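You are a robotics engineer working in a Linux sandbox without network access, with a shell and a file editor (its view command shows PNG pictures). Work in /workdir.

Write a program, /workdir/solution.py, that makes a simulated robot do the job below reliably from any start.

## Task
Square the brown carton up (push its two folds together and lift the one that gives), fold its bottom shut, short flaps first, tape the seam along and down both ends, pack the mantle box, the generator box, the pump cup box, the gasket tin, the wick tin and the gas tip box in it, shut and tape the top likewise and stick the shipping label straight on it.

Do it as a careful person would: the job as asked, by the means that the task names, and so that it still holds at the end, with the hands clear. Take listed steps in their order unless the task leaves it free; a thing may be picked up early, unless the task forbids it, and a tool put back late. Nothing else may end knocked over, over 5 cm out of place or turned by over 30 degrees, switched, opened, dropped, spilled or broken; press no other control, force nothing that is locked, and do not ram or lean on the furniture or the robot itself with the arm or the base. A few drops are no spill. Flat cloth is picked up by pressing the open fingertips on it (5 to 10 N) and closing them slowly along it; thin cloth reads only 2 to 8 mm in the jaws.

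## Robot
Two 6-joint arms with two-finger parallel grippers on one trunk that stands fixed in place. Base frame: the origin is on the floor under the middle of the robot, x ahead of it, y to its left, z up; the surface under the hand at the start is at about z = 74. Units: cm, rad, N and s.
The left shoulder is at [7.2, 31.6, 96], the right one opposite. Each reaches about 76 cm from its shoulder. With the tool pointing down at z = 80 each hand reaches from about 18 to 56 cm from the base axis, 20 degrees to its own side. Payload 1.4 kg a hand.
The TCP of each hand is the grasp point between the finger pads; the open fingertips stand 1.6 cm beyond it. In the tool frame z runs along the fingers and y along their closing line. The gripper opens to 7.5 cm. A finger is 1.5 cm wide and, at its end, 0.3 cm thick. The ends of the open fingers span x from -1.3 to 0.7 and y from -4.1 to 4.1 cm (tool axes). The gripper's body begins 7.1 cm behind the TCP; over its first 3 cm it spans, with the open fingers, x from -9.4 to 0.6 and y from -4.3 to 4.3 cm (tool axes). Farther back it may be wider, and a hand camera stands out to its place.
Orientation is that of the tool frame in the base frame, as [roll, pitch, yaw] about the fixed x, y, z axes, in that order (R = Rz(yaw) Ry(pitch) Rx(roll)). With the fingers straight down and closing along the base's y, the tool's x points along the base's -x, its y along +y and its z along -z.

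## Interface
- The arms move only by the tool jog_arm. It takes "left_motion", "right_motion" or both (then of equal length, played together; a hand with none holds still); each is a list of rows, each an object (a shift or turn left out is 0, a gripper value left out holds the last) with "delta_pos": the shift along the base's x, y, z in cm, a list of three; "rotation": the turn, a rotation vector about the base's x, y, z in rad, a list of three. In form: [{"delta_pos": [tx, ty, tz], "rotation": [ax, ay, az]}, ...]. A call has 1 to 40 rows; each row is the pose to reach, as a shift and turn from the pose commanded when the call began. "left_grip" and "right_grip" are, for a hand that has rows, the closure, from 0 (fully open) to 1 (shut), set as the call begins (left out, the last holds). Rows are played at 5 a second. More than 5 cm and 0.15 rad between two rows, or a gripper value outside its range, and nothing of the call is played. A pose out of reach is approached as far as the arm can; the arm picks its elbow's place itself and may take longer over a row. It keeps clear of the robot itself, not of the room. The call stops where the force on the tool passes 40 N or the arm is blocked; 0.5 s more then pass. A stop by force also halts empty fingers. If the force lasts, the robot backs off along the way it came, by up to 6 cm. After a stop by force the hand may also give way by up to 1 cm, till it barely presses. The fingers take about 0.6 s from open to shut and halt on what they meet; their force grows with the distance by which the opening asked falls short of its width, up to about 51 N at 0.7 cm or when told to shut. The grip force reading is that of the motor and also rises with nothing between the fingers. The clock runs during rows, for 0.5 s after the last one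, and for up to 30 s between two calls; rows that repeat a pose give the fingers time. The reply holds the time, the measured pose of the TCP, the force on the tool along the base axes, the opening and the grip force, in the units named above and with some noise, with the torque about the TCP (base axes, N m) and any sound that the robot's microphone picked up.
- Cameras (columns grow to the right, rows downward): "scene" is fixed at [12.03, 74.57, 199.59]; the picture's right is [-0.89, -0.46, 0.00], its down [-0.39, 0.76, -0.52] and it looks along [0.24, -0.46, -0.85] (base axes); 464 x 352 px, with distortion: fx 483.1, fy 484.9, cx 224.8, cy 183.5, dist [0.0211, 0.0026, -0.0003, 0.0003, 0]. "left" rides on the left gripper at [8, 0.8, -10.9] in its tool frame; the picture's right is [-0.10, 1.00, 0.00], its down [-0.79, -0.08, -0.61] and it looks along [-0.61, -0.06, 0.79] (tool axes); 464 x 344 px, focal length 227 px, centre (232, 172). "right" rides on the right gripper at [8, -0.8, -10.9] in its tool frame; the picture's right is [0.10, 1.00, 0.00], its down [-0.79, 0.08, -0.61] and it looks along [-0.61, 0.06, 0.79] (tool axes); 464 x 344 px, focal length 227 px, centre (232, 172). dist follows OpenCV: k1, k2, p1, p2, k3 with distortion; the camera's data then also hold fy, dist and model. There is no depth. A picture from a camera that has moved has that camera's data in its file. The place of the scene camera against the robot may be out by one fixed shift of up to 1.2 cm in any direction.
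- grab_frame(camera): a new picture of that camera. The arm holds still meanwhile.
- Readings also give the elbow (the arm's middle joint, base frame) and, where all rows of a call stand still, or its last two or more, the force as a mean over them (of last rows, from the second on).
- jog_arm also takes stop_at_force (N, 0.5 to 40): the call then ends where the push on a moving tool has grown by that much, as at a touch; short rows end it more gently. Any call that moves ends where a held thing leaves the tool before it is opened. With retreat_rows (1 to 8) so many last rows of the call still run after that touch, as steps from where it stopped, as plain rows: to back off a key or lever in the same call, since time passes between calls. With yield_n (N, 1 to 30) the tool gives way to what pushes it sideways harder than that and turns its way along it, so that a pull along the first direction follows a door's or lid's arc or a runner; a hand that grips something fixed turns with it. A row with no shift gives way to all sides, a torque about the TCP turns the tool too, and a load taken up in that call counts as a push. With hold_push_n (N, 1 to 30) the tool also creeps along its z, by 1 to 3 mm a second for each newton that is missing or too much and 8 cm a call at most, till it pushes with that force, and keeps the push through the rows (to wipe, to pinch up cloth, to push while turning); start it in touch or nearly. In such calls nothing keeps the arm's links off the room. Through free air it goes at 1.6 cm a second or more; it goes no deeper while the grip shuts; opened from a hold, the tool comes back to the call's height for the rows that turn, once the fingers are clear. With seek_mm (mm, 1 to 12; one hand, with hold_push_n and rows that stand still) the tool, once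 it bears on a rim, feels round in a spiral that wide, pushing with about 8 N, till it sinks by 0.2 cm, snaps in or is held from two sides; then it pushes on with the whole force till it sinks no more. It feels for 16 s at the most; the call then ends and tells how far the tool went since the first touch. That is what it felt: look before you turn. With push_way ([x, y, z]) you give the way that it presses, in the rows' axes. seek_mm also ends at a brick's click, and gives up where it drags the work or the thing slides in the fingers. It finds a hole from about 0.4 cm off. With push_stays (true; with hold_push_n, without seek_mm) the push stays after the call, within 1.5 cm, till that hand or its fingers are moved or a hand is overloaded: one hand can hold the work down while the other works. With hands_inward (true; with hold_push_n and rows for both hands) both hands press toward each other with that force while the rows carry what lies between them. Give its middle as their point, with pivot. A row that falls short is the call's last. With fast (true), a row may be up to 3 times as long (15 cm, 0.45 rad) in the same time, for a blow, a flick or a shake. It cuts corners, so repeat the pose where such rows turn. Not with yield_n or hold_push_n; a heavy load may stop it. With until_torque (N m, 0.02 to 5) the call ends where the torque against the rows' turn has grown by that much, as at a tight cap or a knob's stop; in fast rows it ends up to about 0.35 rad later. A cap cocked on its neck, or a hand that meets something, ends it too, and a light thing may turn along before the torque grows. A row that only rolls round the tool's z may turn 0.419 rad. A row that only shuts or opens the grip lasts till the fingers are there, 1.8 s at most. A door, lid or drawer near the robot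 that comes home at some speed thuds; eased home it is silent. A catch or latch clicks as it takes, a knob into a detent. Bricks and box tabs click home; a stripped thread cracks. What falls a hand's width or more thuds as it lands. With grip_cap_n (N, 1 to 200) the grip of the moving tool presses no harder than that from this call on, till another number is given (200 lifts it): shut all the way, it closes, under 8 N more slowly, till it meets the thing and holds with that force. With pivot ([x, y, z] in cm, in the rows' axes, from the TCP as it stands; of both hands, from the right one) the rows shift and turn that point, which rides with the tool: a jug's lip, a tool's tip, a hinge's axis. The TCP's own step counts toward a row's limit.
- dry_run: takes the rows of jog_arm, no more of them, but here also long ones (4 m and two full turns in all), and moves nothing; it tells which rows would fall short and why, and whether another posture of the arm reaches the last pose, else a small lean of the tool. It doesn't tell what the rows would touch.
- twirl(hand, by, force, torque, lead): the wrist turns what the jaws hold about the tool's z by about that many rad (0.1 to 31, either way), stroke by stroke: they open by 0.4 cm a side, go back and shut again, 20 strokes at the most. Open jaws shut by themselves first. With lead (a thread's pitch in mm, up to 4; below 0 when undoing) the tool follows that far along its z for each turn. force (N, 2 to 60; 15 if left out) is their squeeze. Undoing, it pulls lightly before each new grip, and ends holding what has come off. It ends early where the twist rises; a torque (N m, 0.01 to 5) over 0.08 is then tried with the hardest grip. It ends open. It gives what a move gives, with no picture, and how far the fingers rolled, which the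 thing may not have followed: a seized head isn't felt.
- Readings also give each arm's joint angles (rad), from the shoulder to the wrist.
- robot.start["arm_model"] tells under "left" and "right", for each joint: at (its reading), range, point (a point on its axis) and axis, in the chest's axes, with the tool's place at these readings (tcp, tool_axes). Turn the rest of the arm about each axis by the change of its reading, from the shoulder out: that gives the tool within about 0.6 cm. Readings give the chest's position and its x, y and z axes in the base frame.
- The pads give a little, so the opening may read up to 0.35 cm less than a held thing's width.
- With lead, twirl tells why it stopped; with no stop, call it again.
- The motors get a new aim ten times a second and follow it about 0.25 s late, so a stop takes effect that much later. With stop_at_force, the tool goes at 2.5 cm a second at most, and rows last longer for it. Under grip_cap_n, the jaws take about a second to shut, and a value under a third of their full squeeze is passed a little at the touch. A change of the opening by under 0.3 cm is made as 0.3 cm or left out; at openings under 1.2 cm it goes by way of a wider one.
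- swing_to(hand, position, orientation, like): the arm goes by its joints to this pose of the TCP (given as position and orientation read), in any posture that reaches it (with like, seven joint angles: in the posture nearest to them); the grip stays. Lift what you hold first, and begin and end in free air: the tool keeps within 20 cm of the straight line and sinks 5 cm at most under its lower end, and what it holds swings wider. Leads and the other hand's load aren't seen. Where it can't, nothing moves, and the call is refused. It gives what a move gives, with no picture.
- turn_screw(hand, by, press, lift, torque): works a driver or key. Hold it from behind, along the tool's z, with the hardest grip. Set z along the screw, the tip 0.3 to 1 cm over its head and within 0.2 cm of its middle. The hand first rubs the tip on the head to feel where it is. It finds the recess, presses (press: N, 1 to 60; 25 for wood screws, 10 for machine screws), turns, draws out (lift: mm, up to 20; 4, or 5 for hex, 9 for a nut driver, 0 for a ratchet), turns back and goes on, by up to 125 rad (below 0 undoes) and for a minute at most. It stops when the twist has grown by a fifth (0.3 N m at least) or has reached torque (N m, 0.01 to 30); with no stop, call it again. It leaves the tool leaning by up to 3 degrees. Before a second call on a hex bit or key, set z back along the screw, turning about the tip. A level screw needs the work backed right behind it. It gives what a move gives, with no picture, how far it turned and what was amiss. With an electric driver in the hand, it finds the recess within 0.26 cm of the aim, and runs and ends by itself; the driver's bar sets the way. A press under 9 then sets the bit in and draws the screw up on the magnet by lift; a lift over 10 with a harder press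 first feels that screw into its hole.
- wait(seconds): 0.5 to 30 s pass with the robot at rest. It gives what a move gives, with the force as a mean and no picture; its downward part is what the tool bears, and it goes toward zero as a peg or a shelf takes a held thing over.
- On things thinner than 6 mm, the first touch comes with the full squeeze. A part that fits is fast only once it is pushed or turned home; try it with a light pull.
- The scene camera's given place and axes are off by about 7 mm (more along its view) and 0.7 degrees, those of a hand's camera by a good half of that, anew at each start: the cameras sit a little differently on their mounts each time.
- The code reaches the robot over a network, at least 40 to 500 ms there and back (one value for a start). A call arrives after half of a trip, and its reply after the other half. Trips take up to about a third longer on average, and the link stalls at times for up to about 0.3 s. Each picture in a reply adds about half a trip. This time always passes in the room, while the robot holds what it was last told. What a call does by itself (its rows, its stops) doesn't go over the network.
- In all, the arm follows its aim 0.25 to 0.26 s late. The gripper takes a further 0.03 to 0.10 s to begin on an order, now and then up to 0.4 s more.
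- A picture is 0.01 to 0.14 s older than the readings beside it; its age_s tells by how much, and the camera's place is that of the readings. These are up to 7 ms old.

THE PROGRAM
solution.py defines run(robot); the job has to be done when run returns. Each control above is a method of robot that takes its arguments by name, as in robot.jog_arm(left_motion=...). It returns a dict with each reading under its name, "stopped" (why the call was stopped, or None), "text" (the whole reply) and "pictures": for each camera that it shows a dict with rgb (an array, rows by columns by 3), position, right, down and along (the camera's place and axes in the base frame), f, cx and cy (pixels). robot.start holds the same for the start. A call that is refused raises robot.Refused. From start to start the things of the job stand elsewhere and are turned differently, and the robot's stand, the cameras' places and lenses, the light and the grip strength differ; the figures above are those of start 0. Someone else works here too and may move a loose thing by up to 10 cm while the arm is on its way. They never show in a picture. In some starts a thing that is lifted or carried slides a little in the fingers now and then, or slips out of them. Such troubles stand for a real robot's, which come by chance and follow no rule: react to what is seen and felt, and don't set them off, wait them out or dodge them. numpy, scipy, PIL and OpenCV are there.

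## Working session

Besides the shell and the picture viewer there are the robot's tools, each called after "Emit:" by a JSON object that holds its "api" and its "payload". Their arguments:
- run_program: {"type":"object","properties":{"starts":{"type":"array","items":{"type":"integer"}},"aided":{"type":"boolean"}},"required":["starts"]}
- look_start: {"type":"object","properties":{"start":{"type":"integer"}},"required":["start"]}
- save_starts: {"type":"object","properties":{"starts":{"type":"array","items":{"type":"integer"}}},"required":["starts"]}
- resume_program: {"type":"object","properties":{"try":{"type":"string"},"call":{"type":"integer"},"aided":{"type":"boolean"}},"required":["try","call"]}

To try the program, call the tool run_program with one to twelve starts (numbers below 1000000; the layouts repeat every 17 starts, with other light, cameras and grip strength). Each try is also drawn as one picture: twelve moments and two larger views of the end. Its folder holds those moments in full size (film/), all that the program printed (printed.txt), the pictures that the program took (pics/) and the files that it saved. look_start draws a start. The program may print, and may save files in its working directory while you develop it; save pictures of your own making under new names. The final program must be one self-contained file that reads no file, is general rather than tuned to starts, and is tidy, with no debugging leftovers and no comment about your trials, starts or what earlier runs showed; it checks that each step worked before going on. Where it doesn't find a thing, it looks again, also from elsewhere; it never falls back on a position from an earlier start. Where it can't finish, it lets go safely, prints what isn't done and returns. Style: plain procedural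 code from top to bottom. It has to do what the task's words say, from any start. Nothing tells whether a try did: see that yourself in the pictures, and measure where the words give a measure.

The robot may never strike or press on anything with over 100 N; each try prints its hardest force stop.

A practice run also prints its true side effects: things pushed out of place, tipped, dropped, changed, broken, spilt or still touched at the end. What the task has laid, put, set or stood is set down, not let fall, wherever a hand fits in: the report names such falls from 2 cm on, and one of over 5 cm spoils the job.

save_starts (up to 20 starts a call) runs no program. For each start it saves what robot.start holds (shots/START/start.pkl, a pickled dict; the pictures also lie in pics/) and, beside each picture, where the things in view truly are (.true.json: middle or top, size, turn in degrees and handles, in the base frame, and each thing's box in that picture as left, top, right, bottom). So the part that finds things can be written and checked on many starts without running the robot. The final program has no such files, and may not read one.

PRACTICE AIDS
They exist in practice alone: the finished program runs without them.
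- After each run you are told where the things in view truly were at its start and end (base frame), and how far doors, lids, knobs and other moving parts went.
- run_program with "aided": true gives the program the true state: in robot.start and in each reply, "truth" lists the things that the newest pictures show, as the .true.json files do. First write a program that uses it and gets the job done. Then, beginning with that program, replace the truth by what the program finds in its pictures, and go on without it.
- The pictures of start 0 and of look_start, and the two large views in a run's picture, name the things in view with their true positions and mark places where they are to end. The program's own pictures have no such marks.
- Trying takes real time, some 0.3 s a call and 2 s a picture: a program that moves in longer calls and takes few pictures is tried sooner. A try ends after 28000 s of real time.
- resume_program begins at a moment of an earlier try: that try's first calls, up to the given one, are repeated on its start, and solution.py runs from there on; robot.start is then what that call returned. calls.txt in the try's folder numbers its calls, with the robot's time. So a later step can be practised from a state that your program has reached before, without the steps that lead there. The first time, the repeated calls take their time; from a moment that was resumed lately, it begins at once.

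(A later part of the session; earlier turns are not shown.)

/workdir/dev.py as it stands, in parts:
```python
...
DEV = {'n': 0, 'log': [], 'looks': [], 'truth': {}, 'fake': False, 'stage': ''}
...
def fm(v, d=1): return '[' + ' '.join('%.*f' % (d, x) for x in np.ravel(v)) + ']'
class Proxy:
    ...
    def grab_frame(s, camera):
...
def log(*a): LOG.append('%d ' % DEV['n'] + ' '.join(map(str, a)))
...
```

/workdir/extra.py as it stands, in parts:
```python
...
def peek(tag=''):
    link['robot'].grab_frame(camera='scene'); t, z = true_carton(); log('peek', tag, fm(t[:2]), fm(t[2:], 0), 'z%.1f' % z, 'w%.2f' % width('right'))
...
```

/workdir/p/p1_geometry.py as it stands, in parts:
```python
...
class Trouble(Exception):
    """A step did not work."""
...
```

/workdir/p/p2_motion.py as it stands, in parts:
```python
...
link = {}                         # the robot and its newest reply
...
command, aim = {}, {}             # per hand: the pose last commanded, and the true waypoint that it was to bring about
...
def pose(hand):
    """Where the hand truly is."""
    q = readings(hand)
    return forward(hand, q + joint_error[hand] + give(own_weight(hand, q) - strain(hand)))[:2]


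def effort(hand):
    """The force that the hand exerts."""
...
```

```bash
cd /workdir; cat p/p9_pack.py p/pa_label.py p/pz_run.py dev.py extra.py build.py lc.sh fk.sh
```

```text
# ---------------------------------------------------------------- turning the carton over and packing it

# Per item: where the hand lets go in the carton (along, to the left, height, pitch) and how far beyond the item's middle it grips.
# The ends stay low, because the short flaps swing down into the carton when they are creased.
SLOTS = {'mantle box': (-0.4, 2.1, 78.1, 0, 1.7), 'generator box': (-0.4, -2.9, 78.1, 0, 2.6), 'pump cup box': (4.3, 2.5, 78.1, 24, 0),
         'gasket tin': (-0.6, 2.1, 80.6, 0, 0), 'wick tin': (4, -2.4, 78.1, 24, 0), 'gas tip box': (-0.6, -2.8, 80, 0, 0)}
HAND_CORNERS = np.array([[9, 0, -10.9], [-9.4, 4.3, -7.1], [-9.4, -4.3, -7.1], [0.6, 4.3, -7.1], [0.6, -4.3, -7.1], [-4.4, 0, -14]])


def packing_place():
    """Where the left hand can stand upright inside the carton."""
    y = free_place(rectangle(25, 17), vec(42, 4, 0), 2)[1]
    return free_place(rectangle(25, 17), vec(max(42 + 0.5 * (y - 4), known['table edge'] + 6.5), y, 0), 2)


def tip_over():
    """Clamp the long walls near their near end, lift that end and lead it on till the carton stands on its far end."""
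    middle, ahead, _ = frame(known['carton'])
    start, y = middle - 6.5 * ahead, free_place(rectangle(20, 17), vec(47, 0, 0))[1]

    def clamp(x, z, spin, part, gap=0, force=0):
        def waypoint(hand):
            out = direction((1 - part) * known['carton'][2] + 90 * SIDE[hand])
            toe = 0.24 + (1 - part) * (-0.19 if hand == 'left' else 0.06)
            R = tool(toe * X - SIDE[hand] * Y - 0.165 * Z, turn(Y, 70 + spin) @ X)
            return tipped(vec(x, start[1] + part * (y - start[1]), z) + (7.95 + gap) * out, R, -force * out)
        return waypoint

    swing({hand: [clamp(start[0] + 3, 97, 0, 0, 5)(hand)] for hand in SIDE}, jaws=dict.fromkeys(SIDE, 0), grip_cap_n=200)
    both(clamp(start[0], 88.8, 0, 0, 2), step=2)
    both(clamp(start[0], 88.8, 0, 0), clamp(start[0], 88.8, 0, 0, 0, 5), step=0.6, hold=2)
    way = ((start[0] + 1.5, 93, 20, 0.2), (38.5, 97.7, 55, 0.7), (43, 97, 80, 1), (48, 95.2, 88, 1), (52.8, 91.6, 90, 1))
    both(*[clamp(*place, 0, 5) for place in way], step=0.7, angle=0.05, hold=2)
    both(clamp(*way[-1]), clamp(*way[-1], 3), clamp(48, 99, 70, 1, 7), step=1)
    known['on end'] = vec(50.6, y, 0)


def see_on_end():
    corners, faces = open_carton(UPRIGHT)(np.zeros(8))
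    model = placed(((corners - 79.2 * Z) @ turn(Y, -90).T + 85.3 * Z, faces + [[4, 5, 6, 7]]))
    views = []
    for offset in (vec(-22, 22, 22), vec(-24, 14, 28)):
        views += watch(frame(known['on end'], 88)[0] - 4 * X, SIDE, offset)
        place, score = best_fit(model, [known['on end'] + x * X for x in (-3, 0, 3)], [2, 1.5, 5], views, 'tan', 20)
        if score > 0.16:
            known['on end'] = place
            return
    raise Trouble('the carton did not come to stand on its end')


def turn_up():
    """Take the carton by its left top flap, let it swing under the hand and set it down."""
    def held(p, pitch):
        return p, tool(tilted(X, pitch), -X - Z)

    see_on_end()
    middle, ahead, left = frame(known['on end'], 85.4)
    p, R = middle - 10.4 * ahead + 7.7 * left, tool(tilted(ahead, 82), -Z)
    swing({'left': [(p - 5.5 * ahead + 9 * Z + left, turn(left, 18) @ R)], 'right': [parked('right')]}, jaws={'left': 4.2})
    go('left', (p - 4.8 * ahead + 0.7 * Z, R), (p, R), step=1, hold=2)
    grip('left', 0, hold=5)
    if width('left') < 0.12:
        raise Trouble('the top flap cannot be gripped')
    known['carton'], known['rim'] = np.r_[packing_place(), np.zeros(5)], UPRIGHT
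    end = frame(known['carton'], 89.7)[0] + 7.7 * Y
    go('left', (p + 3 * Z, R), held(vec(39, (p[1] + end[1]) / 2, 92), 55), held(vec(40.5, end[1] - 1, 94), 25),
       (end + 2.5 * Z, lean('left', *held(end + 2.5 * Z, 0), 0.04)), step=1, angle=0.05)
    go('left', (end - 0.4 * Z, lean('left', *held(end, -3), 0.04)), step=0.5, hold=2)
    grip('left', 3)
    go('left', held(end + 7 * Z, 15))
    see_carton((2, 2, 5, 1, 4, 4, 4, 5))


def clear_of_carton(p, R):
    middle, ahead, left = frame(known['carton'])
    local = np.abs((p + HAND_CORNERS @ R.T - middle) @ np.array([ahead, left, Z]).T)
    return (local > (HALF_LENGTH + 2, HALF_WIDTH + 2.2, UPRIGHT + FLAP + 2)).any(1).all()


def grasp(name):
    """How to take an item: the pose, and the width that comes between the jaws."""
    _, length, breadth, _ = ORDER[name]
    wished, beyond = SLOTS[name][3:]
    turns = range(0, 360, 15 if 'tin' in name else 90 if length < 5.5 else 180)
    options = [(abs(pitch - wished) * (0.3 + length / 9) + 1.5 * abs(side) + 1.2 * abs(skew) + 9 * (quarter % 180 > 0) * (length > breadth),
                quarter, pitch, side, skew)
               for quarter in turns for pitch in range(-12, 49, 4) for side in range(-18, 19, 6) for skew in (0, -8, 8)]
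    for _, quarter, pitch, side, skew in sorted(options):
        along, across = direction(known[name][2] + quarter + skew), breadth if quarter % 180 == 0 else length
        R = turn(along, side) @ tool(tilted(along, pitch), -along)
        p = frame(known[name], BOARD + 1 + abs(sin(side)) * across / 3)[0] + beyond * along - 1.6 * R[2, 2] * Z + 0.3 * R[:, 0]
        if all(margin('left', q, R) > 0.07 and clear_of_carton(q, R) for q in (p, p - 4 * R[:, 2])):
            return p, R, across
    raise Trouble('the %s is out of reach' % name)


def over(p, R, height):
    """A reachable pose of the left hand that lies so far back from p."""
    p = p - height * unit(R[:, 2] - Z) - 0.3 * max(0, height - 4) * outward('left', p) * (np.linalg.norm(level(p - shoulder('left'))) > 42)
    return p, lean('left', p, R, 0.07)


def see_item(name):
    """Look for an item all over the left half of the table."""
    views = []
    for target in (known[name], known['order board'], packing_place() + 16 * Y):
        views += watch(frame(target, BOARD)[0], ['left'], vec(-12, -3, 30))
        place, score = find_item(name, views, within(known[name], 14 + 16 * (len(views) - 1)) & ~inside(rectangle(25, 18), known['carton']))
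        if score > 0.2:
            known[name] = place
            return
    raise Trouble('the %s is not to be seen' % name)


def take_item(name):
    for _ in range(5):
        p, R, across = grasp(name)
        swing({'left': [over(p, R, 17), over(p, R, 11)], 'right': [parked('right')] * 2}, jaws={'left': OPEN}, hold=3)
        place, score = fit_item(name, [look('left')], known[name])
        if score < 0.2:
            see_item(name)
            continue
        moved, known[name] = np.linalg.norm(place[:2] - known[name][:2]), place
        if moved > 1.5:
            continue
        p, R, across = grasp(name)
        swing({'left': [over(p, R, 10), over(p, R, 4)]}, jaws={'left': min(OPEN, across + 2.6)}, grip_cap_n=200)
        go('left', (p, R), step=0.8, hold=2)
        grip('left', 0, hold=8, grip_cap_n=14)
        if abs(width('left') - across) < 0.7 and go('left', over(p, R, 4), over(p, R, 12), step=1.5):
            return
        go('left', aim['left'], over(p, R, 11), jaws=OPEN, grip_cap_n=200, step=1)
    raise Trouble('the %s cannot be picked up' % name)


def stow(name):
    """Lower the held item through the middle of the opening, where the hand fits, and let go of it in its slot."""
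    middle, ahead, left = frame(known['carton'])
    along, aside, height, pitch, _ = SLOTS[name]
    entry = 0.2 + 0.163 * pitch

    def at(x, y, z):
        p = middle + x * ahead + y * left + z * Z
        options = [(p, tool(tilted(ahead, angle), -ahead)) for angle in range(pitch, 45)]
        return max(options, key=lambda option: min(margin('left', *option), 0.06))

    way = [at(entry, aside / 2, z) for z in (98, 94, 90, 87, 84)] + [at(entry, aside, 83.3), at((entry + along) / 2, aside, 81.5)]
    if not (go('left', *by_joints('left', aim['left'], at(-2, 17, 99)), way[0], step=2.2, angle=0.1)
            and go('left', *way[1:], at(along, aside, height), step=0.8, angle=0.05, hold=2)):
        return False
    grip('left', min(OPEN, width('left') + 1), grip_cap_n=200)
    go('left', *way[::-1], step=1.3, angle=0.07)
    return True


def pack():
    for name in ORDER:
        take_item(name)
        stow(name)
        see_carton((1, 1, 3, 0.5, 3, 3, 3, 3))


# ---------------------------------------------------------------- the label

LABEL_ASIDE = 3.4                 # the label lies on the left flap, from the seam to the edge


def on_label(middle, ahead, pitch, length=0, angle=0, back=0, up=0):
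    """The right hand pinching the near end of a label, of which a length is lifted by an angle."""
    p = middle + (-4 - back + length * (1 - cos(angle))) * ahead + (up + length * sin(angle)) * Z
    return tipped(p, tool(tilted(ahead, 90 - pitch), cross(Z, ahead)))


def see_label():
    views = []
    for offset in (vec(-14, 2, 22), vec(-10, 10, 26), vec(-18, -4, 26)):
        views += watch(frame(known['label'], FEEDER_TOP)[0], ['right'], offset)
        place, score = find_label(views, within(known['label'], 12))
        if score > 0.4:
            known['label'] = place
            return True
    return False


def take_label():
    """Peel the label off upward; pulling it back would drag the feeder along."""
    if not see_label():
        raise Trouble('the label is not to be seen')
    middle, ahead, _ = frame(known['label'], FEEDER_TOP)
    swing({'right': [on_label(middle, ahead, 45, back=6, up=10), on_label(middle, ahead, 30, back=4.5, up=0.6)], 'left': [parked('left')] * 2},
          jaws={'right': 3.4}, hold=2, grip_cap_n=200)
    settle('right')
    go('right', on_label(middle, ahead, 26), step=0.6, hold=2)
    grip('right', 0, hold=5)
    go('right', *[on_label(middle, ahead, angle + 8, length, angle) for length, angle in ((2, 25), (3, 35), (4.5, 45), (6.5, 50), (11, 50))],
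       step=0.4, hold=2)
    go('right', on_label(middle, ahead, 35, up=15), step=1)


def stick_label():
    """Roll the label down from its far end, hold it with the left hand, draw the fingers out and press it on all over."""
    middle, ahead, left = top_frame()
    middle = middle + LABEL_ASIDE * left
    go('right', *by_joints('right', aim['right'], on_label(middle, ahead, 30, 9.7, 36, up=7)), on_label(middle, ahead, 25, 9.7, 36, up=1.5), step=2, hold=2)
    settle('right')
    go('right', *[on_label(middle, ahead, 22, *lift) for lift in ((9.7, 34), (7, 28), (4.5, 22), (2.5, 15))], step=0.5, hold=2)
    swing({'left': [dab(6, 12, 8), dab(5, LABEL_ASIDE, 2)]}, jaws={'left': 0})
    go('left', dab(5, LABEL_ASIDE, 0), dab(5, LABEL_ASIDE, 0, 5), step=0.5, hold=2)
    go('right', on_label(middle, ahead, 22, up=1), jaws=1.5, hold=3)
    go('right', on_label(middle, ahead, 22, back=5, up=1), step=0.5)
    go('right', on_label(middle - 12 * left, ahead, 40, back=6, up=12))
    for along in (3, 1, -1, -3, -4.8):
        go('left', dab(along + 2, LABEL_ASIDE, 1), dab(along, LABEL_ASIDE, 1), dab(along, LABEL_ASIDE, 0), dab(along, LABEL_ASIDE, 0, 5), step=0.6, hold=1)
    go('left', dab(-4.8, LABEL_ASIDE, 0), dab(-3, 8, 10), step=1.5)
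    see_carton()


STEPS = [survey, lay_out, hook_flap, square_up, stand_up, true_up, fold_flaps, take_gun, lay_tape, put_gun, tip_over, turn_up, pack,
         fold_flaps, take_gun, lay_tape, put_gun, take_label, stick_label]


# ================= development harness =================
import pickle, base64, traceback, time
np.set_printoptions(precision=2, suppress=True, linewidth=170)
DEV = {'n': 0, 'log': [], 'looks': [], 'truth': {}, 'fake': False, 'stage': ''}
STATE = ['joint_error', 'base_error', 'mount_error', 'white', 'command', 'aim', 'lag', 'bias', 'load', 'borne', 'known']
def fm(v, d=1): return '[' + ' '.join('%.*f' % (d, x) for x in np.ravel(v)) + ']'
class Proxy:
    def __init__(s, robot): s.r = robot; s.start = robot.start; s.Refused = getattr(robot, 'Refused', Exception)
    def jog_arm(s, **a):
        r = s.r.jog_arm(**a); DEV['n'] += 1
        now = dict(command, **{h: (command[h][0] + a[h + '_motion'][-1]['delta_pos'], rotation(a[h + '_motion'][-1]['rotation']) @ command[h][1]) for h in SIDE if h + '_motion' in a})
        DEV['log'].append((DEV['n'], DEV['stage'], {k: v for k, v in r.items() if k not in ('pictures', 'arm_model', 'truth')}, now, dict(aim), [h for h in SIDE if h + '_motion' in a], dict(load), dict(borne)))
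        x = ' | '.join(l[:150] for l in r['text'].split('\n') if l and not l.startswith(('clock', 'left_', 'right_', 'chest', 'stopped')) and 'joints allow' not in l and 'heard: rip' not in l and 'stops so far' not in l)
        if r['stopped'] or x: log('!', (r['stopped'] or '')[:110], x)
        return r
    def wait(s, **a):
        DEV['n'] += 1; return s.r.wait(**a)
    def grab_frame(s, camera):
        r = s.r.grab_frame(camera=camera); DEV['n'] += 1
        T = {o['name']: o for o in r.get('truth') or []}
        if DEV.get('tn') != DEV['n'] - 1: DEV['truth'] = {}
        DEV['tn'] = DEV['n']; DEV['truth'].update(T)
        if not DEV['fake']:
            DEV['looks'].append(dict(n=DEV['n'], stage=DEV['stage'], hand=camera, png=cv2.imencode('.png', r['pictures'][camera]['rgb'])[1], cam={k: v for k, v in r['pictures'][camera].items() if k != 'rgb'}, truth=T,
                                     w=width(camera) if camera in SIDE else 0))
        return r
LOG = []
def log(*a): LOG.append('%d ' % DEV['n'] + ' '.join(map(str, a)))
exec(EXTRA)
def run(robot):
    link.update(robot=Proxy(robot), reply=robot.start)
    for hand in SIDE: restart(hand)
    steps = [s if callable(s) else s[1] for s in STEPS]; names = []
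    for f in steps: names.append(f.__name__ + ('2' if f.__name__ in names else ''))
    k = 0; states = {}; g = globals()
    if BLOB:
        st = pickle.loads(base64.b64decode(BLOB)); k = names.index(st['stage']) + 1; DEV['n'] = st['n']
        for a in STATE: g[a].update(st[a])
        if DEV['fake']: link['reply'] = dict(link['reply'], **st['reply'])
    def keep(key, name): states[key] = pickle.loads(pickle.dumps(dict({a: g[a] for a in STATE}, stage=name, n=DEV['n'], reply={k: v for k, v in link['reply'].items() if k not in ('pictures', 'arm_model', 'truth')})))
    DEV['keep'] = lambda: keep(str(DEV['n']), names[names.index(DEV['stage']) - 1])
    try:
        for f, name in list(zip(steps, names))[k:]:
            DEV['stage'] = name; log('--', name); f(); keep(name, name)
            if name == STOP: break
        print('DONE', DEV['n'], link['reply']['clock']); log('DONE')
    except Exception as e:
        log('FAILED', repr(e)[:100]); print('FAILED', DEV['stage'], DEV['n'], repr(e)[:200], ' < '.join('%s:%d' % (f.name, f.lineno) for f in traceback.extract_tb(e.__traceback__)[:0:-1][:5]))
    if not DEV['fake']:
        open('log.txt', 'w').write('\n'.join(LOG) + '\n'); pickle.dump(states, open('states.pkl', 'wb')); pickle.dump({k: DEV[k] for k in ('log', 'looks')}, open('dev.pkl', 'wb'))
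def wrap(name, after, before=None):
    g = globals(); f = g[name]
    def w(*a, **k):
        if before: before(*a, **k)
        r = f(*a, **k); after(r, *a, **k); return r
    w.__name__ = name; g[name] = w
    for i, s in enumerate(STEPS):
        if s is f: STEPS[i] = w
def true_carton(T=None):
    T = DEV['truth'] if T is None else T; up = known.get('rim', 92) < 88; end = 'top' if up else 'bottom'
    now = lambda n: T.get('brown carton ' + n, {}).get('now', np.nan)
    t = now('left wall'); t = 180 - now('back wall') if np.isnan(t) else t; sh = (t - 90) * (-1 if up else 1)
    fl = [now('%s %s flap' % (k, end)) for k in (('right', 'left') if up else ('left', 'right')) + ('front', 'back')]
    if 'brown carton' not in T: return np.r_[np.nan, np.nan, np.nan, sh, fl], np.nan
    o = T['brown carton']; yaw = wrapped(o['yaw'], 180); c = np.array(o['centre']) - 7.67 * direction(yaw + 90 + np.nan_to_num(sh))
    return np.r_[c[:2], yaw, sh, fl], c[2]
SC = [0]
for n in ('fit', 'best_fit'): wrap(n, lambda r, *a, **k: SC.__setitem__(0, r[1]))
def _flat(r):
    o = DEV['truth'].get('brown carton inside'); log('flat', fm(r), '%.2f' % SC[0], 'true', o and fm(np.r_[(o['top'] + turn(Z, o['yaw']) @ vec(7.5, 4.45, 0))[:2], o['yaw'] + 90]))
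wrap('see_flat', _flat)
def _carton(r, *a, **k):
    if LOG[-1].startswith('%d carton' % DEV['n']): LOG.pop()
    r = known['carton']; DEV['keep'](); t, z = true_carton(); log('carton', fm(r[:2]), fm(r[2:], 0), '%.2f' % SC[0], 'true', fm(t[:2]), fm(t[2:], 0), 'z%.1f' % z)
wrap('see_carton', _carton); wrap('see_flap', _carton)
def PEEK(tag=''):
    peek(tag)
def peek(tag=''):
    link['robot'].grab_frame(camera='scene'); t, z = true_carton(); log('peek', tag, fm(t[:2]), fm(t[2:], 0), 'z%.1f' % z, 'w%.2f' % width('right'))
for n in ('fold_far_flap', 'fold_flap', 'crease_flap', 'lead'): wrap(n, lambda r, *a: None, lambda *a, n=n: log('>', n, a[0] if a else ''))
def true_gun(T=None):
    o = (T or DEV['truth']).get('red tape gun')
    if not o: return None
    c = np.array(o['centre']); v = np.array(o['handles'][0]) - c
    s = turn(Z, o['yaw']) @ -Y; s = turn(cross(Z, s), o['tilt'] - 90) @ s
    if o['tilt'] < 8: f = direction(o['yaw']); s = Z
    else: v = unit(v - s * (v @ s)); f = turn(s, -10.6) @ -v
    t = cross(s, f); return c + 14.16 * f - 4.85 * t, f, t
def gunpeek(tag=''):
    if DEV['fake']: return
    link['robot'].grab_frame(camera='scene'); link['robot'].grab_frame(camera='right'); g = true_gun(); t, z = true_carton(); p, R = pose('right'); o, a = GUN_GRIP; r = p + R @ (-o @ a)
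    m, A, L = top_frame(); M = np.array([A, L, Z]); lam = lambda n: np.degrees(np.arcsin(n @ A))
    log('gun', tag, 'est', fm(M @ (r - m)), '%.0f' % lam(R @ a[0]), 'true', g and fm(M @ (g[0] - m)) + ' %.0f' % lam(g[1]), 'F', fm(M @ effort('right'), 0), fm(t[:2]), fm(t[2:], 0))
wrap('roll', lambda r, p: gunpeek(fm(p[-1][:3]) + ' '.join(r)))
def items(tag=''):
    T = DEV['truth']; t, z = true_carton()
    if np.isnan(t[0]): t = known['carton']
    m, A, L = frame(t); M = np.array([A, L, Z])
    log('items', tag, *['%s%s%.0f' % (n[:3], fm(M @ (T[n]['centre'] - m)), T[n]['tilt']) for n in ORDER if n in T and abs((T[n]['centre'] - m) @ L) < 9])
wrap('fit_item', lambda r, n, *a: DEV['stage'] == 'pack' and log('item', n[:4], fm(r[0]), '%.2f' % r[1], n in DEV['truth'] and fm(np.r_[DEV['truth'][n]['centre'], DEV['truth'][n]['yaw']])))
wrap('take_item', lambda r, n: log('w%.2f' % width('left')))
wrap('pack', lambda r: items())
wrap('see_on_end', lambda r: log('on end', fm(known['on end']), '%.2f' % SC[0], *[fm(o['centre']) + '%.0f/%.0f' % (o['yaw'], o['tilt']) for n, o in DEV['truth'].items() if n == 'brown carton']))
wrap('see_gun', lambda r: log('gun at', fm(known['gun']), '%.2f' % SC[0], true_gun() and fm(true_gun()[0])))

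def labelpeek(tag=''):
    link['robot'].grab_frame(camera='scene'); link['robot'].grab_frame(camera='right'); o = DEV['truth'].get('shipping label'); t, z = true_carton(); m, A, L = frame(t)
    log('label', tag, o and (o['centre'], o['yaw'], o['tilt'], o['foot_top_z']), o and fm([(o['centre'] - m) @ A, (o['centre'] - m) @ L, wrapped(o['yaw'] + 90 - t[2], 180)]))
wrap('see_label', lambda r: log('label at', fm(known['label']), '%.2f' % SC[0], DEV['truth'].get('shipping label', {}).get('centre')))
wrap('take_label', lambda r: labelpeek('up')); wrap('stick_label', lambda r: labelpeek('end'))
"""python3 build.py [final | run_folder last_stage_done] [stop_stage] -> solution.py"""
import sys,pickle,base64,os,glob,py_compile
src=''.join(open(f).read() for f in sorted(glob.glob('p/p*.py'))); a=sys.argv[1:]; blob=None
if a!=['final']:
    if a and a[0].startswith('runs'):
        st=pickle.load(open(a[0]+'/states.pkl','rb'))[a[1]]; a=a[2:]
        blob=base64.b64encode(pickle.dumps(st)).decode(); print('resume call',st['n'])
    src+='\nBLOB=%r\nSTOP=%r\nEXTRA=%r\n'%(blob,a[0] if a else None,open('extra.py').read())+open('dev.py').read()
open('solution.py','w').write(src); py_compile.compile('solution.py',doraise=True)
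#!/bin/bash
# lc.sh RUN [from call or stage] [regex of lines to keep]: compact log; est shown only when it differs from the truth
python3 - "$@" <<'P'
import sys,glob,re,numpy as np
a=sys.argv+['0','.'][len(sys.argv)-2:]
for d in sorted(glob.glob('runs/%s%s'%(a[1],'' if '_' in a[1] else '_start*')),key=lambda d:int(d.split('start')[1])):
    o=[]; on=a[2].isdigit()
    for l in open(d+'/log.txt'):
        n,l=l.strip().split(' ',1)
        on=on or l=='-- '+a[2]
        if not l.startswith('FAILED') and (not on or a[2].isdigit() and int(n)<int(a[2]) or not re.search(a[3],l)): continue
        if l.startswith('carton'):
            w=l.replace('[',' ').replace(']',' ').split(); e=np.array(w[1:9],float); t=np.array(w[11:19],float)
            bad=(np.abs(e-t)>(.8,.8,3,4,28,28,10,10)).any() or float(w[9])<.18
            l=l[7:] if bad else '(%.1f %.1f %.0f %.0f)'%tuple(t[:4])+' '.join('%.0f'%a for a in t[4:])
        elif l.startswith('flat'): l='flat'
        elif l.startswith('>'): l=l.replace('_flap','').replace("{'",'').replace("'",'').replace('}','').replace(' ','')
        elif l.startswith('--'): l=l[3:].upper()
        o.append(('\n  ' if l.startswith(('gun [','item')) else '')+(n+':' if l[0] in '([!' else '')+l[:130])
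    s=' '.join(o); print('==',d.split('start')[1],s if len(s)<3500 else s[:1700]+' ... '+s[-1700:])
P
#!/bin/bash
st=$1; shift; L=(${@:-0 1 2 3 4 5 6 7 8 9 10 11 12 13 14 15 16}); n=$(( (${#L[@]}+1)/2 ))
export OMP_NUM_THREADS=1 OPENBLAS_NUM_THREADS=1; : > v/b.txt
python3 fake.py $st ${L[@]:0:$n} > v/a.txt 2>&1 & [ ${#L[@]} -gt 1 ] && python3 fake.py $st ${L[@]:$n} > v/b.txt 2>&1; wait; cat v/a.txt v/b.txt
```

```bash
cd /workdir; cat rows.py pic.py; ./lc.sh 127_start6 | cut -c1-1800; ./lc.sh 127_start9 | cut -c1-2500; ls runs/127_start9 runs/127_start9/film
```

```text
"""rows.py RUN first last [l|r]: true pose, error against the aim and effort after each call"""
from off import *
import sys
exec(source()); g=globals(); run=sys.argv[1]; restore(g,run,keys=KEYS)
for n,st,r,cmd,a,H,*ld in pickle.load(open(run+'/dev.pkl','rb'))['log']:
    if int(sys.argv[2])<=n<=int(sys.argv[3]):
        link['reply']=r; command.update(cmd); o=[]
        if ld: load.update(ld[0]); borne.update(ld[1])
        for h in H:
            if len(sys.argv)>4 and h[0]!=sys.argv[4]: continue
            p,R=pose(h); o.append('%s%s e%s a%s F%s/%s w%.2f'%(h[0],fm(p),fm(p-a[h][0]),fm(np.degrees(between(a[h][1],R)),0),fm(effort(h),0),fm(a[h][2],0),width(h)))
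        if o: print(n,'%.0fs'%r['clock'],*o,(r['stopped'] or '')[:30])
"""pic.py RUN out cols scale n1 n2 ... : montage of recorded looks"""
import sys,pickle,cv2,numpy as np
L={l['n']:l for l in pickle.load(open('runs/'+sys.argv[1]+'/dev.pkl','rb'))['looks']}
if len(sys.argv)==2: print(*['%d%s'%(n,l['hand'][0]) for n,l in L.items() if n>60]); sys.exit()
ims=[]
for n in sys.argv[5:]:
    im=cv2.imdecode(L[int(n)]['png'],1)[:344,:,::-1].copy(); sc=float(sys.argv[4]); im=cv2.resize(im,None,fx=sc,fy=sc,interpolation=cv2.INTER_CUBIC if sc>1 else cv2.INTER_AREA)
    cv2.putText(im,n,(3,14),0,.5,(0,255,255),1); ims.append(im)
c=int(sys.argv[3]); ims+=[ims[0]*0]*(-len(ims)%c)
cv2.imwrite(sys.argv[2],np.vstack([np.hstack(ims[i:i+c]) for i in range(0,len(ims),c)]))
== 6 SURVEY LAY_OUT flat flat HOOK_FLAP SQUARE_UP STAND_UP 70:(43.1 -6.3 6 -5)-0 -1 0 -5 TRUE_UP >leadleft:1,right:3 79:(41.0 -6.0 6 -1)-0 -1 0 -4 FOLD_FLAPS >fold_far 86:(37.2 -6.4 13 -5)31 -1 -2 -4 >leadright:3 95:(40.9 -6.4 7 -3)31 -1 -1 -4 >fold_far 102:(36.9 -6.8 16 -5)32 -1 -2 -4 >leadright:3 111:(41.3 -6.4 6 -5)32 -1 -1 -4 >fold_far 118:(37.5 -6.7 13 -5)34 -1 -1 -4 >leadright:3 127:(41.1 -6.3 7 -4)34 -1 -1 -4 >fold_far 134:(37.2 -6.4 14 -5)34 -1 -1 -4 >leadright:3 143:(41.3 -5.9 7 -5)34 -1 -1 -4 >fold_far 150:(37.4 -6.4 14 -5)34 -1 -1 -4 >leadright:3 159:(41.1 -6.0 7 -5)34 -1 -1 -4 >fold_far 166:(37.4 -6.1 14 -5)34 -1 -2 -4 >leadright:3 175:(41.1 -5.9 7 -5)34 -1 -1 -4 >fold_far 182:(37.3 -5.8 16 -5)34 -1 -2 -4 >leadright:3 191:(41.4 -5.7 7 -5)34 -1 -1 -4 >fold_far 198:(37.5 -5.8 14 -5)35 -1 -1 -4 >leadright:3 207:(41.2 -5.8 7 -6)34 -1 -1 -4 FAILED Trouble('the flaps do not fold')
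== 9 SURVEY LAY_OUT flat flat HOOK_FLAP SQUARE_UP STAND_UP 70:(44.8 -5.8 6 -10)-0 -0 0 -2 TRUE_UP >leadleft:1,right:3 79:(40.7 -6.1 6 -1)-0 -1 0 -0 FOLD_FLAPS >fold_far 86:(42.4 -6.4 5 -3)67 -1 -0 -0 >fold1 93:(41.8 -6.3 4 -2)67 54 -0 -0 >crease1 109:(40.7 -6.2 3 -3)67 114 -0 -0 >crease0 125:(42.5 -6.7 8 -3)93 87 -0 -0 >leadright:3 134:(39.7 -6.5 10 -3)93 87 -0 -1 >fold2 141:(40.8 -7.9 10 -3)90 89 47 -1 >fold3 148:(41.0 -6.7 10 -0)89 88 47 48 TAKE_GUN gun at [61.1 -39.2 -0.0] 0.68 [61.0 -39.1 78.1] LAY_TAPE 
  gun [12.7 -5.4 4.0] est [12.4 0.6 -4.6] 4 true [12.1 -0.9 -4.4] 4 F [-6 -1 0] [40.9 -7.6] [10 0 89 89 81 79] 
  gun [9.0 1.1 15.0]rip est [9.4 0.8 2.3] 17 true [9.1 0.6 2.2] 18 F [-0 -1 -10] [40.9 -7.6] [10 1 89 89 81 80] 171:!  heard: snap 
  gun [-2.5 1.1 44.0]snap est [-2.7 0.3 1.6] 44 true [-3.1 0.2 1.1] 45 F [-0 -0 -9] [40.6 -7.5] [7 1 90 90 90 48] 
  gun [-17.0 -6.0 22.0]rip snap est [-17.3 0.4 -5.6] 22 true [-17.8 0.6 -6.0] 22 F [1 1 -3] [42.1 -8.1] [12 2 90 90 90 47] PUT_GUN 191:[44.9 -7.5] [15 -2 90 90 90 90] 0.21 true [44.7 -7.8] [14 -1 89 88 53 47] z86.6 TIP_OVER TURN_UP on end [50.7 0.4 3.8] 0.23 [50.2 7.8 85.4]-87/92 206:!  left hand out of reach, approached as far as the arm can: row 1 (row 1: the arm can't take that pose from this posture; short b FAILED Trouble('the carton is not to be seen')
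runs/127_start9:
calls.txt
dev.pkl
film
film.png
log.txt
pics
printed.txt
solution.py
states.pkl

runs/127_start9/film:
00_0s.png
01_27s.png
02_74s.png
03_100s.png
04_133s.png
05_172s.png
06_222s.png
07_279s.png
08_351s.png
09_410s.png
10_477s.png
11_579s.png
```

```bash
cd /workdir; python3 rows.py runs/127_start6 80 84; echo; python3 rows.py runs/127_start9 80 84; echo;  python3 rows.py runs/127_start9 156 166; echo; python3 rows.py runs/127_start0 156 166; grep -h "^.. carton" runs/127_start*/log.txt | head -40 | cut -c1-120
```

```text
80 166s l[52.8 -4.9 103.3] e[-0.3 0.2 -0.0] a[0 1 -0] F[-0 0 1]/[0 0 0] w0.00 r[25.3 -13.0 102.3] e[-0.2 -0.1 0.0] a[0 0 0] F[1 0 -0]/[0 0 0] w0.00 
81 169s l[52.8 -5.0 100.7] e[-0.3 0.1 -0.7] a[1 1 -0] F[0 -0 0]/[0 0 0] w0.00 r[28.4 -8.5 91.0] e[-0.1 -0.3 -0.3] a[-1 0 -0] F[2 1 -1]/[0 0 0] w0.00 
82 178s l[49.8 -5.3 93.9] e[2.8 -0.8 3.5] a[-4 -7 1] F[1 -2 -14]/[0 0 -8] w0.00 
83 181s l[47.0 -4.5 105.0] e[-0.1 0.1 0.7] a[-1 -0 -0] F[-0 0 1]/[0 0 0] w0.00 r[24.4 -13.3 102.3] e[-0.1 -0.2 -0.0] a[0 -0 0] F[0 -0 -0]/[0 0 0] w0.00 
84 185s l[32.4 7.3 112.4] e[-0.0 0.2 0.1] a[0 -0 0] F[-0 -0 -0]/[0 0 0] w7.44 r[30.9 -20.4 112.5] e[0.2 -0.1 -0.2] a[-0 0 -0] F[-0 0 1]/[0 0 0] w7.50 

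80 186s l[53.0 -5.0 103.3] e[-0.2 0.1 -0.1] a[-0 0 -0] F[-1 0 1]/[0 0 0] w0.00 r[25.4 -12.8 102.4] e[-0.2 0.0 0.1] a[1 0 0] F[1 -0 0]/[0 0 0] w0.00 
81 190s l[53.0 -5.1 100.8] e[-0.2 0.1 -0.6] a[1 1 -0] F[-0 -0 0]/[0 0 0] w0.00 r[28.5 -8.2 91.0] e[-0.1 -0.2 -0.3] a[-1 0 -0] F[2 1 -1]/[0 0 0] w0.00 
82 199s l[46.2 -4.1 89.2] e[-1.0 0.5 -1.2] a[2 2 -0] F[1 -1 -7]/[0 0 -8] w0.00 
83 202s l[47.4 -4.6 104.0] e[0.1 0.1 -0.3] a[-0 0 -0] F[-2 1 2]/[0 0 0] w0.00 r[24.5 -13.1 102.3] e[-0.1 -0.2 0.0] a[0 -0 -0] F[1 0 -1]/[0 0 0] w0.00 
84 206s l[32.5 7.3 112.2] e[-0.1 0.1 -0.1] a[0 -0 0] F[-0 0 1]/[0 0 0] w7.49 r[28.7 -20.6 112.9] e[0.2 -0.0 -0.2] a[-0 0 -0] F[-1 -0 2]/[0 0 0] w7.49 

156 375s r[42.6 -36.0 88.5] e[-0.0 0.0 -0.2] a[-0 0 -0] F[-2 0 2]/[0 0 0] w2.18 
157 379s l[39.2 -6.7 102.5] e[-0.2 -0.2 -0.2] a[0 0 -0] F[0 -0 0]/[0 0 0] w7.49 
158 380s l[39.6 -6.5 98.4] e[0.1 -0.0 0.0] a[0 -0 0] F[1 -0 -1]/[0 0 0] w7.49 
159 382s l[39.7 -6.8 94.7] e[0.1 -0.4 0.4] a[-1 -1 0] F[1 -1 -8]/[0 0 -6] w7.49 
160 384s l[39.7 -6.2 94.1] e[0.1 0.2 -0.2] a[1 -0 1] F[0 -1 -8]/[0 0 -7] w3.12 
161 386s l[39.8 -6.4 94.3] e[0.2 0.0 1.2] a[-0 -3 0] F[2 -3 -19]/[0 0 -13] w3.08 
162 395s r[51.9 -11.8 113.4] e[-1.7 -8.4 3.5] a[3 -10 -4] F[1 1 -3]/[0 0 0] w2.18 
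163 397s r[53.1 -3.4 111.1] e[-0.5 0.1 1.2] a[2 0 1] F[0 -0 -2]/[0 0 0] w2.18 
164 402s r[55.1 -3.1 106.9] e[-0.4 0.2 0.8] a[1 0 1] F[-5 -3 0]/[-6 -1 0] w2.18 

156 354s r[43.3 -26.2 88.7] e[-0.0 -0.1 -0.0] a[0 1 0] F[-0 0 0]/[0 0 0] w2.18 
157 358s l[38.0 -5.6 102.5] e[-0.1 0.1 -0.2] a[1 1 0] F[1 -1 0]/[0 0 0] w7.50 
158 359s l[38.2 -5.6 98.4] e[-0.1 0.2 0.0] a[0 -0 -0] F[1 -1 -2]/[0 0 0] w7.50 
159 361s l[38.5 -6.2 95.1] e[0.2 -0.5 0.8] a[-2 -1 0] F[1 -1 -8]/[0 0 -6] w7.50 
160 363s l[38.4 -5.4 94.1] e[0.1 0.3 -0.2] a[1 -0 1] F[1 -1 -8]/[0 0 -7] w2.98 
161 365s l[38.5 -5.5 93.6] e[0.2 0.3 0.6] a[0 -1 1] F[2 -2 -16]/[0 0 -13] w2.94 
162 373s r[50.4 -11.5 113.4] e[-2.0 -8.3 3.5] a[3 -10 -5] F[-0 -0 -1]/[0 0 0] w2.18 
163 376s r[51.9 -3.1 110.9] e[-0.6 0.1 1.0] a[1 0 0] F[-1 -1 -1]/[0 0 0] w2.18 
164 380s r[53.9 -2.6 107.1] e[-0.3 0.3 1.0] a[1 -3 1] F[-6 -1 -0]/[-6 -1 0] w2.18 
70 carton [44.6 -6.5] [7 -9 -1 0 -1 -6] 0.23 true [44.6 -6.2] [6 -8 -0 1 0 -5] z86.6
79 carton [41.3 -6.0] [8 -2 -3 -1 -2 -4] 0.26 true [41.2 -5.8] [6 -0 -0 -1 0 -2] z86.6
86 carton [42.8 -6.2] [6 -4 66 -1 -1 -3] 0.27 true [42.7 -6.1] [5 -3 68 -1 -0 -2] z86.6
93 carton [41.9 -6.3] [6 -4 66 59 0 -3] 0.26 true [41.8 -6.1] [4 -2 68 54 -0 -2] z86.6
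70 carton [49.5 -2.6] [4 -13 0 1 1 -3] 0.21 true [49.7 -2.2] [3 -14 -0 -0 1 -1] z86.6
79 carton [44.4 -2.7] [7 0 -2 -1 1 -3] 0.28 true [44.6 -2.3] [6 0 -0 -2 1 -1] z86.6
86 carton [45.7 -2.9] [5 -2 67 -1 1 -4] 0.28 true [45.8 -2.7] [5 -3 68 -1 0 -1] z86.6
93 carton [44.7 -3.0] [6 -3 68 56 0 -3] 0.31 true [44.8 -2.7] [5 -2 68 54 -0 -1] z86.6
70 carton [46.9 -3.9] [6 -10 -0 -0 -2 -4] 0.25 true [46.9 -3.9] [5 -10 -0 -0 0 -2] z86.6
79 carton [43.0 -3.9] [6 -0 -1 -2 -1 -2] 0.29 true [43.1 -4.1] [6 -0 -0 -1 0 -1] z86.6
86 carton [44.2 -4.1] [6 -2 68 -2 -2 -2] 0.30 true [44.2 -4.4] [5 -3 68 -1 -1 -1] z86.6
93 carton [43.4 -3.9] [4 -3 68 55 -2 -2] 0.31 true [43.5 -4.2] [4 -2 68 53 -1 -1] z86.6
70 carton [45.0 -6.3] [6 -10 1 1 -3 -5] 0.21 true [44.8 -6.4] [5 -9 -0 -1 0 -5] z86.6
79 carton [41.4 -5.9] [7 -1 -1 2 -2 -4] 0.25 true [41.2 -6.0] [6 -0 -0 -1 0 -2] z86.6
86 carton [42.5 -6.1] [5 -2 68 2 -1 -3] 0.26 true [42.4 -6.2] [5 -3 69 -1 0 -2] z86.6
93 carton [41.8 -6.2] [5 -3 68 56 1 -3] 0.26 true [41.5 -6.2] [3 -2 69 53 0 -2] z86.6
70 carton [43.8 -6.4] [7 -8 -0 -1 -2 -7] 0.24 true [43.5 -6.4] [6 -7 -0 -1 0 -6] z86.6
79 carton [41.5 -6.4] [8 -2 -1 -1 -2 -5] 0.27 true [41.2 -6.2] [7 -2 -0 -1 0 -4] z86.6
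86 carton [42.6 -6.4] [6 -3 68 -1 -1 -5] 0.27 true [42.5 -6.4] [6 -3 69 -1 -1 -4] z86.6
93 carton [42.1 -6.2] [6 -3 68 53 -0 -6] 0.27 true [41.9 -6.3] [5 -2 69 53 -1 -4] z86.6
70 carton [43.0 -6.7] [6 -5 -2 -0 -2 -7] 0.29 true [43.1 -6.3] [6 -5 -0 -1 0 -5] z86.6
79 carton [41.0 -6.2] [7 -1 -4 -1 -3 -7] 0.29 true [41.0 -6.0] [6 -1 -0 -1 0 -4] z86.6
86 carton [37.4 -6.5] [13 -3 29 -2 -4 -7] 0.22 true [37.2 -6.4] [13 -5 31 -1 -2 -4] z86.6
95 carton [40.7 -6.8] [8 -4 29 -2 -4 -6] 0.25 true [40.9 -6.4] [7 -3 31 -1 -1 -4] z86.6
70 carton [43.2 -6.4] [7 -6 -0 -3 -2 -6] 0.25 true [43.0 -6.4] [6 -4 -0 -1 0 -5] z86.6
79 carton [41.3 -6.0] [7 -0 -1 -2 -2 -4] 0.28 true [41.2 -6.0] [7 -0 -0 -1 0 -4] z86.6
86 carton [42.8 -6.2] [6 -2 68 -2 -1 -4] 0.27 true [42.7 -6.3] [6 -3 68 -1 0 -4] z86.6
93 carton [42.2 -6.2] [5 -3 67 52 -1 -3] 0.27 true [42.0 -6.3] [5 -3 68 53 0 -4] z86.6
70 carton [45.3 -6.0] [5 -8 1 -1 -2 -3] 0.23 true [44.8 -5.8] [6 -10 -0 -0 0 -2] z86.6
79 carton [41.1 -6.2] [6 -0 -1 -2 -2 -1] 0.26 true [40.7 -6.1] [6 -1 -0 -1 0 -0] z86.6
86 carton [42.8 -6.4] [5 -1 68 -1 -2 -0] 0.26 true [42.4 -6.4] [5 -3 67 -1 -0 -0] z86.6
93 carton [42.3 -6.3] [4 -1 67 53 -2 0] 0.27 true [41.8 -6.3] [4 -2 67 54 -0 -0] z86.6
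```

```bash
cd /workdir; for s in 0 2 3 5 8 10; do ./lc.sh 127_start$s 0 '^(carton|>)' | cut -c1-1100; done
```

```text
== 0 70:(44.6 -6.2 6 -8)-0 1 0 -5 >leadleft:1,right:3 79:(41.2 -5.8 6 -0)-0 -1 0 -2 >fold_far 86:(42.7 -6.1 5 -3)68 -1 -0 -2 >fold1 93:(41.8 -6.1 4 -2)68 54 -0 -2 >crease1 109:(40.5 -5.9 4 -3)67 115 -0 -2 >crease0 125:(42.1 -6.4 9 -3)94 86 -0 -2 >leadright:3 134:(39.8 -5.4 11 -3)88 86 -0 -2 >fold2 141:(40.8 -6.7 11 -3)90 90 47 -2 >fold3 148:[40.1 -5.7] [10 -6 85 93 45 45] 0.22 true [40.9 -5.5] [11 -1 88 87 46 47] z86.6 190:[41.9 -6.1] [14 -5 90 90 90 88] 0.18 true [42.1 -6.3] [13 1 90 90 90 90] z86.6 209:(42.7 4.5 0 -1)1 1 -0 1 222:(42.6 5.0 0 -1)1 -1 -0 1 235:(42.6 5.1 0 -1)1 -2 -0 1 248:(42.7 5.7 2 -1)1 -2 -0 1 261:(42.7 6.3 2 -1)1 -2 -0 1 274:(42.7 6.4 2 -1)1 -1 -0 1 287:(42.7 6.4 2 -1)1 -1 -0 1 >leadleft:2 296:(41.9 -5.0 6 -1)1 -1 1 1 >fold_far 303:(42.9 -5.1 5 -1)67 -1 1 1 >fold1 310:(42.6 -5.2 5 -1)67 48 1 1 >crease1 326:(42.9 -4.9 5 -1)67 81 1 1 >crease1 342:(42.3 -4.9 5 -1)67 87 1 1 >crease1 358:(41.5 -5.0 4 -1)67 90 1 1 >crease0 374:(41.7 -5.2 6 -1)81 90 1 1 >leadright:3 383:(41.0 -5.1 11 -1)81 90 1 1 >crease0 399:(41.3 -5.4 13 -1)84 89 1 1 >fold2 406:(42.6 -6.5 12 -0)87 90 
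== 2 70:(46.9 -3.9 5 -10)-0 -0 0 -2 >leadleft:1,right:3 79:(43.1 -4.1 6 -0)-0 -1 0 -1 >fold_far 86:(44.2 -4.4 5 -3)68 -1 -1 -1 >fold1 93:(43.5 -4.2 4 -2)68 53 -1 -1 >crease1 109:(42.1 -4.0 3 -3)68 110 -1 -1 >crease0 125:(43.4 -4.6 7 -3)98 85 -1 -1 >leadright:3 134:(40.3 -6.2 10 -3)95 85 -1 -0 >fold2 141:(41.4 -7.5 11 -3)92 90 45 -0 >fold3 148:(41.8 -6.3 11 0)90 87 44 47 191:(42.9 -6.7 13 1)90 90 90 90 210:(43.2 4.2 0 -1)1 0 -1 1 223:(43.0 5.0 0 -1)1 -1 -1 1 236:(43.0 5.0 0 -1)1 -1 -1 1 249:(43.2 5.7 1 -1)1 -1 -1 1 262:(43.2 6.3 1 -1)1 -1 -1 1 284:(43.2 6.3 1 -1)1 -1 -1 1 297:(43.2 6.2 1 -1)1 -1 -1 0 >leadleft:2 306:(43.4 -3.5 6 -1)1 -1 1 0 >fold_far 313:(44.5 -3.8 4 -1)67 -1 1 0 >fold1 320:(44.4 -3.8 4 -1)67 47 1 0 >crease1 336:(44.1 -3.8 4 -1)67 84 1 0 >crease1 352:(43.4 -3.7 3 -1)67 86 1 0 >crease0 368:(43.9 -3.6 6 -1)90 86 1 0 >leadright:3 377:(40.9 -6.0 11 -1)90 86 1 -0 >fold2 384:(41.5 -6.4 10 -1)90 86 47 0 >fold3 391:(42.2 -5.0 10 -1)90 88 47 47 435:(43.4 -5.1 12 -1)nan 90 90 90 463:(43.3 -5.2 12 -1)90 90 90 90
== 3 70:(44.8 -6.4 5 -9)-0 -1 0 -5 >leadleft:1,right:3 79:(41.2 -6.0 6 -0)-0 -1 0 -2 >fold_far 86:(42.4 -6.2 5 -3)69 -1 0 -2 >fold1 93:(41.5 -6.2 3 -2)69 53 0 -2 >crease1 109:(40.2 -6.3 3 -3)68 109 0 -2 >crease0 125:(41.7 -6.6 8 -3)93 88 0 -2 >leadright:3 134:(39.5 -6.3 9 -3)88 88 0 -2 >fold2 141:(40.4 -7.6 10 -3)90 90 47 -2 >fold3 148:(40.7 -6.6 12 -1)88 89 47 47 192:(41.7 -7.4 15 -0)90 90 90 90 211:(43.3 4.0 0 0)1 0 -0 1 224:(43.3 4.3 0 0)1 0 -0 1 237:(43.3 4.3 0 0)1 0 -0 1 250:(43.2 4.4 0 0)1 0 -0 1 263:(43.3 4.6 1 0)1 0 -0 1 276:(43.3 4.6 1 0)1 0 -0 0 289:(43.4 4.4 0 0)1 0 -0 0 >leadleft:2 298:(41.6 -5.4 6 0)1 0 0 0 >fold_far 305:(42.5 -5.6 4 0)68 0 0 0 >fold1 312:(42.2 -5.8 5 0)68 47 0 0 >crease1 328:(42.0 -5.9 4 0)67 89 0 0 >crease0 344:(42.1 -5.8 4 0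)90 88 0 0 >leadright:3 353:(41.1 -5.9 10 0)90 88 0 0 >fold2 360:(41.6 -6.7 8 0)90 88 48 0 >fold3 367:(42.7 -5.7 9 0)90 88 48 48 411:(43.8 -5.6 10 0)90 90 90 90 438:(43.9 -5.7 11 0)90 90 90 90
== 5 70:(43.5 -6.4 6 -7)-0 -1 0 -6 >leadleft:1,right:3 79:(41.2 -6.2 7 -2)-0 -1 0 -4 >fold_far 86:(42.5 -6.4 6 -3)69 -1 -1 -4 >fold1 93:(41.9 -6.3 5 -2)69 53 -1 -4 >crease1 109:(40.7 -6.1 4 -3)69 112 -1 -4 >crease0 125:(42.3 -6.7 10 -3)93 86 -1 -4 >leadright:3 134:(39.6 -6.2 11 -3)88 86 -1 -4 >fold2 141:(40.7 -7.6 9 -3)90 90 46 -4 >fold3 148:(40.9 -6.6 10 -0)88 87 46 47 192:(41.8 -7.4 13 1)90 90 90 90 211:(41.7 1.8 0 -1)1 1 -0 1 224:(41.7 2.0 0 -1)1 1 -0 1 237:(41.7 2.0 0 -1)1 1 -0 1 250:(41.7 2.1 0 -1)1 1 -0 1 263:(41.7 2.5 0 -1)1 1 -0 1 276:(41.7 2.4 0 -1)1 1 -0 0 289:(41.7 2.3 -1 -1)1 1 -0 -0 >leadleft:2 298:(41.5 -5.4 6 -1)1 1 0 -0 >fold_far 305:(42.3 -5.6 5 -1)67 1 0 -0 >fold1 312:(42.3 -5.6 5 -1)67 47 0 -0 >crease1 328:(42.1 -5.5 5 -1)67 86 0 -0 >crease1 344:(41.9 -5.3 5 -1)67 90 0 -0 >crease0 360:(42.2 -5.4 6 -1)87 90 0 -0 >leadright:3 369:(41.0 -5.9 11 -1)87 90 0 0 >fold2 376:(41.6 -6.7 11 -1)87 90 47 0 >fold3 383:(42.2 -5.2 11 -1)87 90 47 47 426:(42.9 -5.5 13 -1)nan 90 90 90 455:(42.9 -5.6 13 -1)nan 90 90 90
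== 8 70:(43.0 -6.4 6 -4)-0 -1 0 -5 >leadleft:1,right:3 79:(41.2 -6.0 7 -0)-0 -1 0 -4 >fold_far 86:(42.7 -6.3 6 -3)68 -1 0 -4 >fold1 93:(42.0 -6.3 5 -3)68 53 0 -4 >crease1 109:(40.9 -6.1 5 -3)68 112 -0 -4 >crease0 125:(42.6 -6.6 10 -3)93 86 -0 -4 >leadright:3 134:(39.7 -6.5 11 -3)88 86 -0 -4 >fold2 141:(40.6 -7.8 11 -3)90 90 47 -4 >fold3 148:(40.8 -6.7 12 -0)88 87 47 47 192:(41.9 -7.3 14 0)nan 90 90 90 211:(42.7 4.5 0 -0)1 1 -0 1 224:(42.7 5.2 1 -0)1 0 -0 1 237:(42.7 5.3 1 -0)1 0 -0 1 250:(42.8 5.9 2 -0)1 0 -0 1 263:(42.9 6.7 3 -0)1 0 -1 1 276:(42.8 6.8 3 -0)1 0 -1 1 289:(42.8 6.8 3 -0)1 0 -1 1 >leadleft:2 298:(41.7 -4.9 7 -0)1 0 1 1 >fold_far 305:(42.6 -5.0 5 -0)68 0 0 1 >fold1 312:(42.5 -5.0 5 -0)68 46 0 1 >crease1 328:(42.7 -4.7 5 -0)68 87 0 1 >crease0 344:(43.5 -4.8 7 -0)89 87 0 1 >leadright:3 353:(40.7 -5.9 12 -0)89 87 0 0 >fold2 360:(41.4 -6.9 13 -0)89 87 48 0 >fold3 367:(41.8 -5.3 14 -0)89 87 48 47 FAILED Trouble('the tape is not cut')
== 10 70:(49.7 -2.2 3 -14)-0 -0 1 -1 >leadleft:1,right:3 79:(44.6 -2.3 6 0)-0 -2 1 -1 >fold_far 86:(45.8 -2.7 5 -3)68 -1 0 -1 >fold1 93:(44.8 -2.7 5 -2)68 54 -0 -1 >crease1 109:(43.6 -2.4 5 -3)67 112 -0 -1 >crease0 125:(45.4 -2.9 10 -3)96 86 -0 -1 >leadright:3 134:(40.2 -5.6 10 -3)96 86 -0 0 >fold2 141:(41.3 -7.1 11 -3)96 90 48 0 >fold3 148:(41.6 -6.1 13 -0)96 87 47 48 FAILED Trouble('a pose is out of reach')
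```

```bash
cd /workdir; cp extra.py v/extra_base.py; cat >> extra.py <<'E'
_go = go
def go(hand, *ws, **o):
    if len(ws) == 14 and DEV['stage'].startswith('fold_flaps'):
        for i in range(0, 14, 2):
            _go(hand, *ws[i:i + 2], **dict(o, hold=0)); peek('%d' % i); link['robot'].grab_frame(camera='right')
            log('r', fm(pose('right')[0]), fm(effort('right')), 'l', fm(pose('left')[0] - aim['left'][0]), fm(effort('left')))
        raise Trouble('stop')
    return _go(hand, *ws, **o)
E
python3 build.py runs/127_start6 79
```

```text
resume call 79
```

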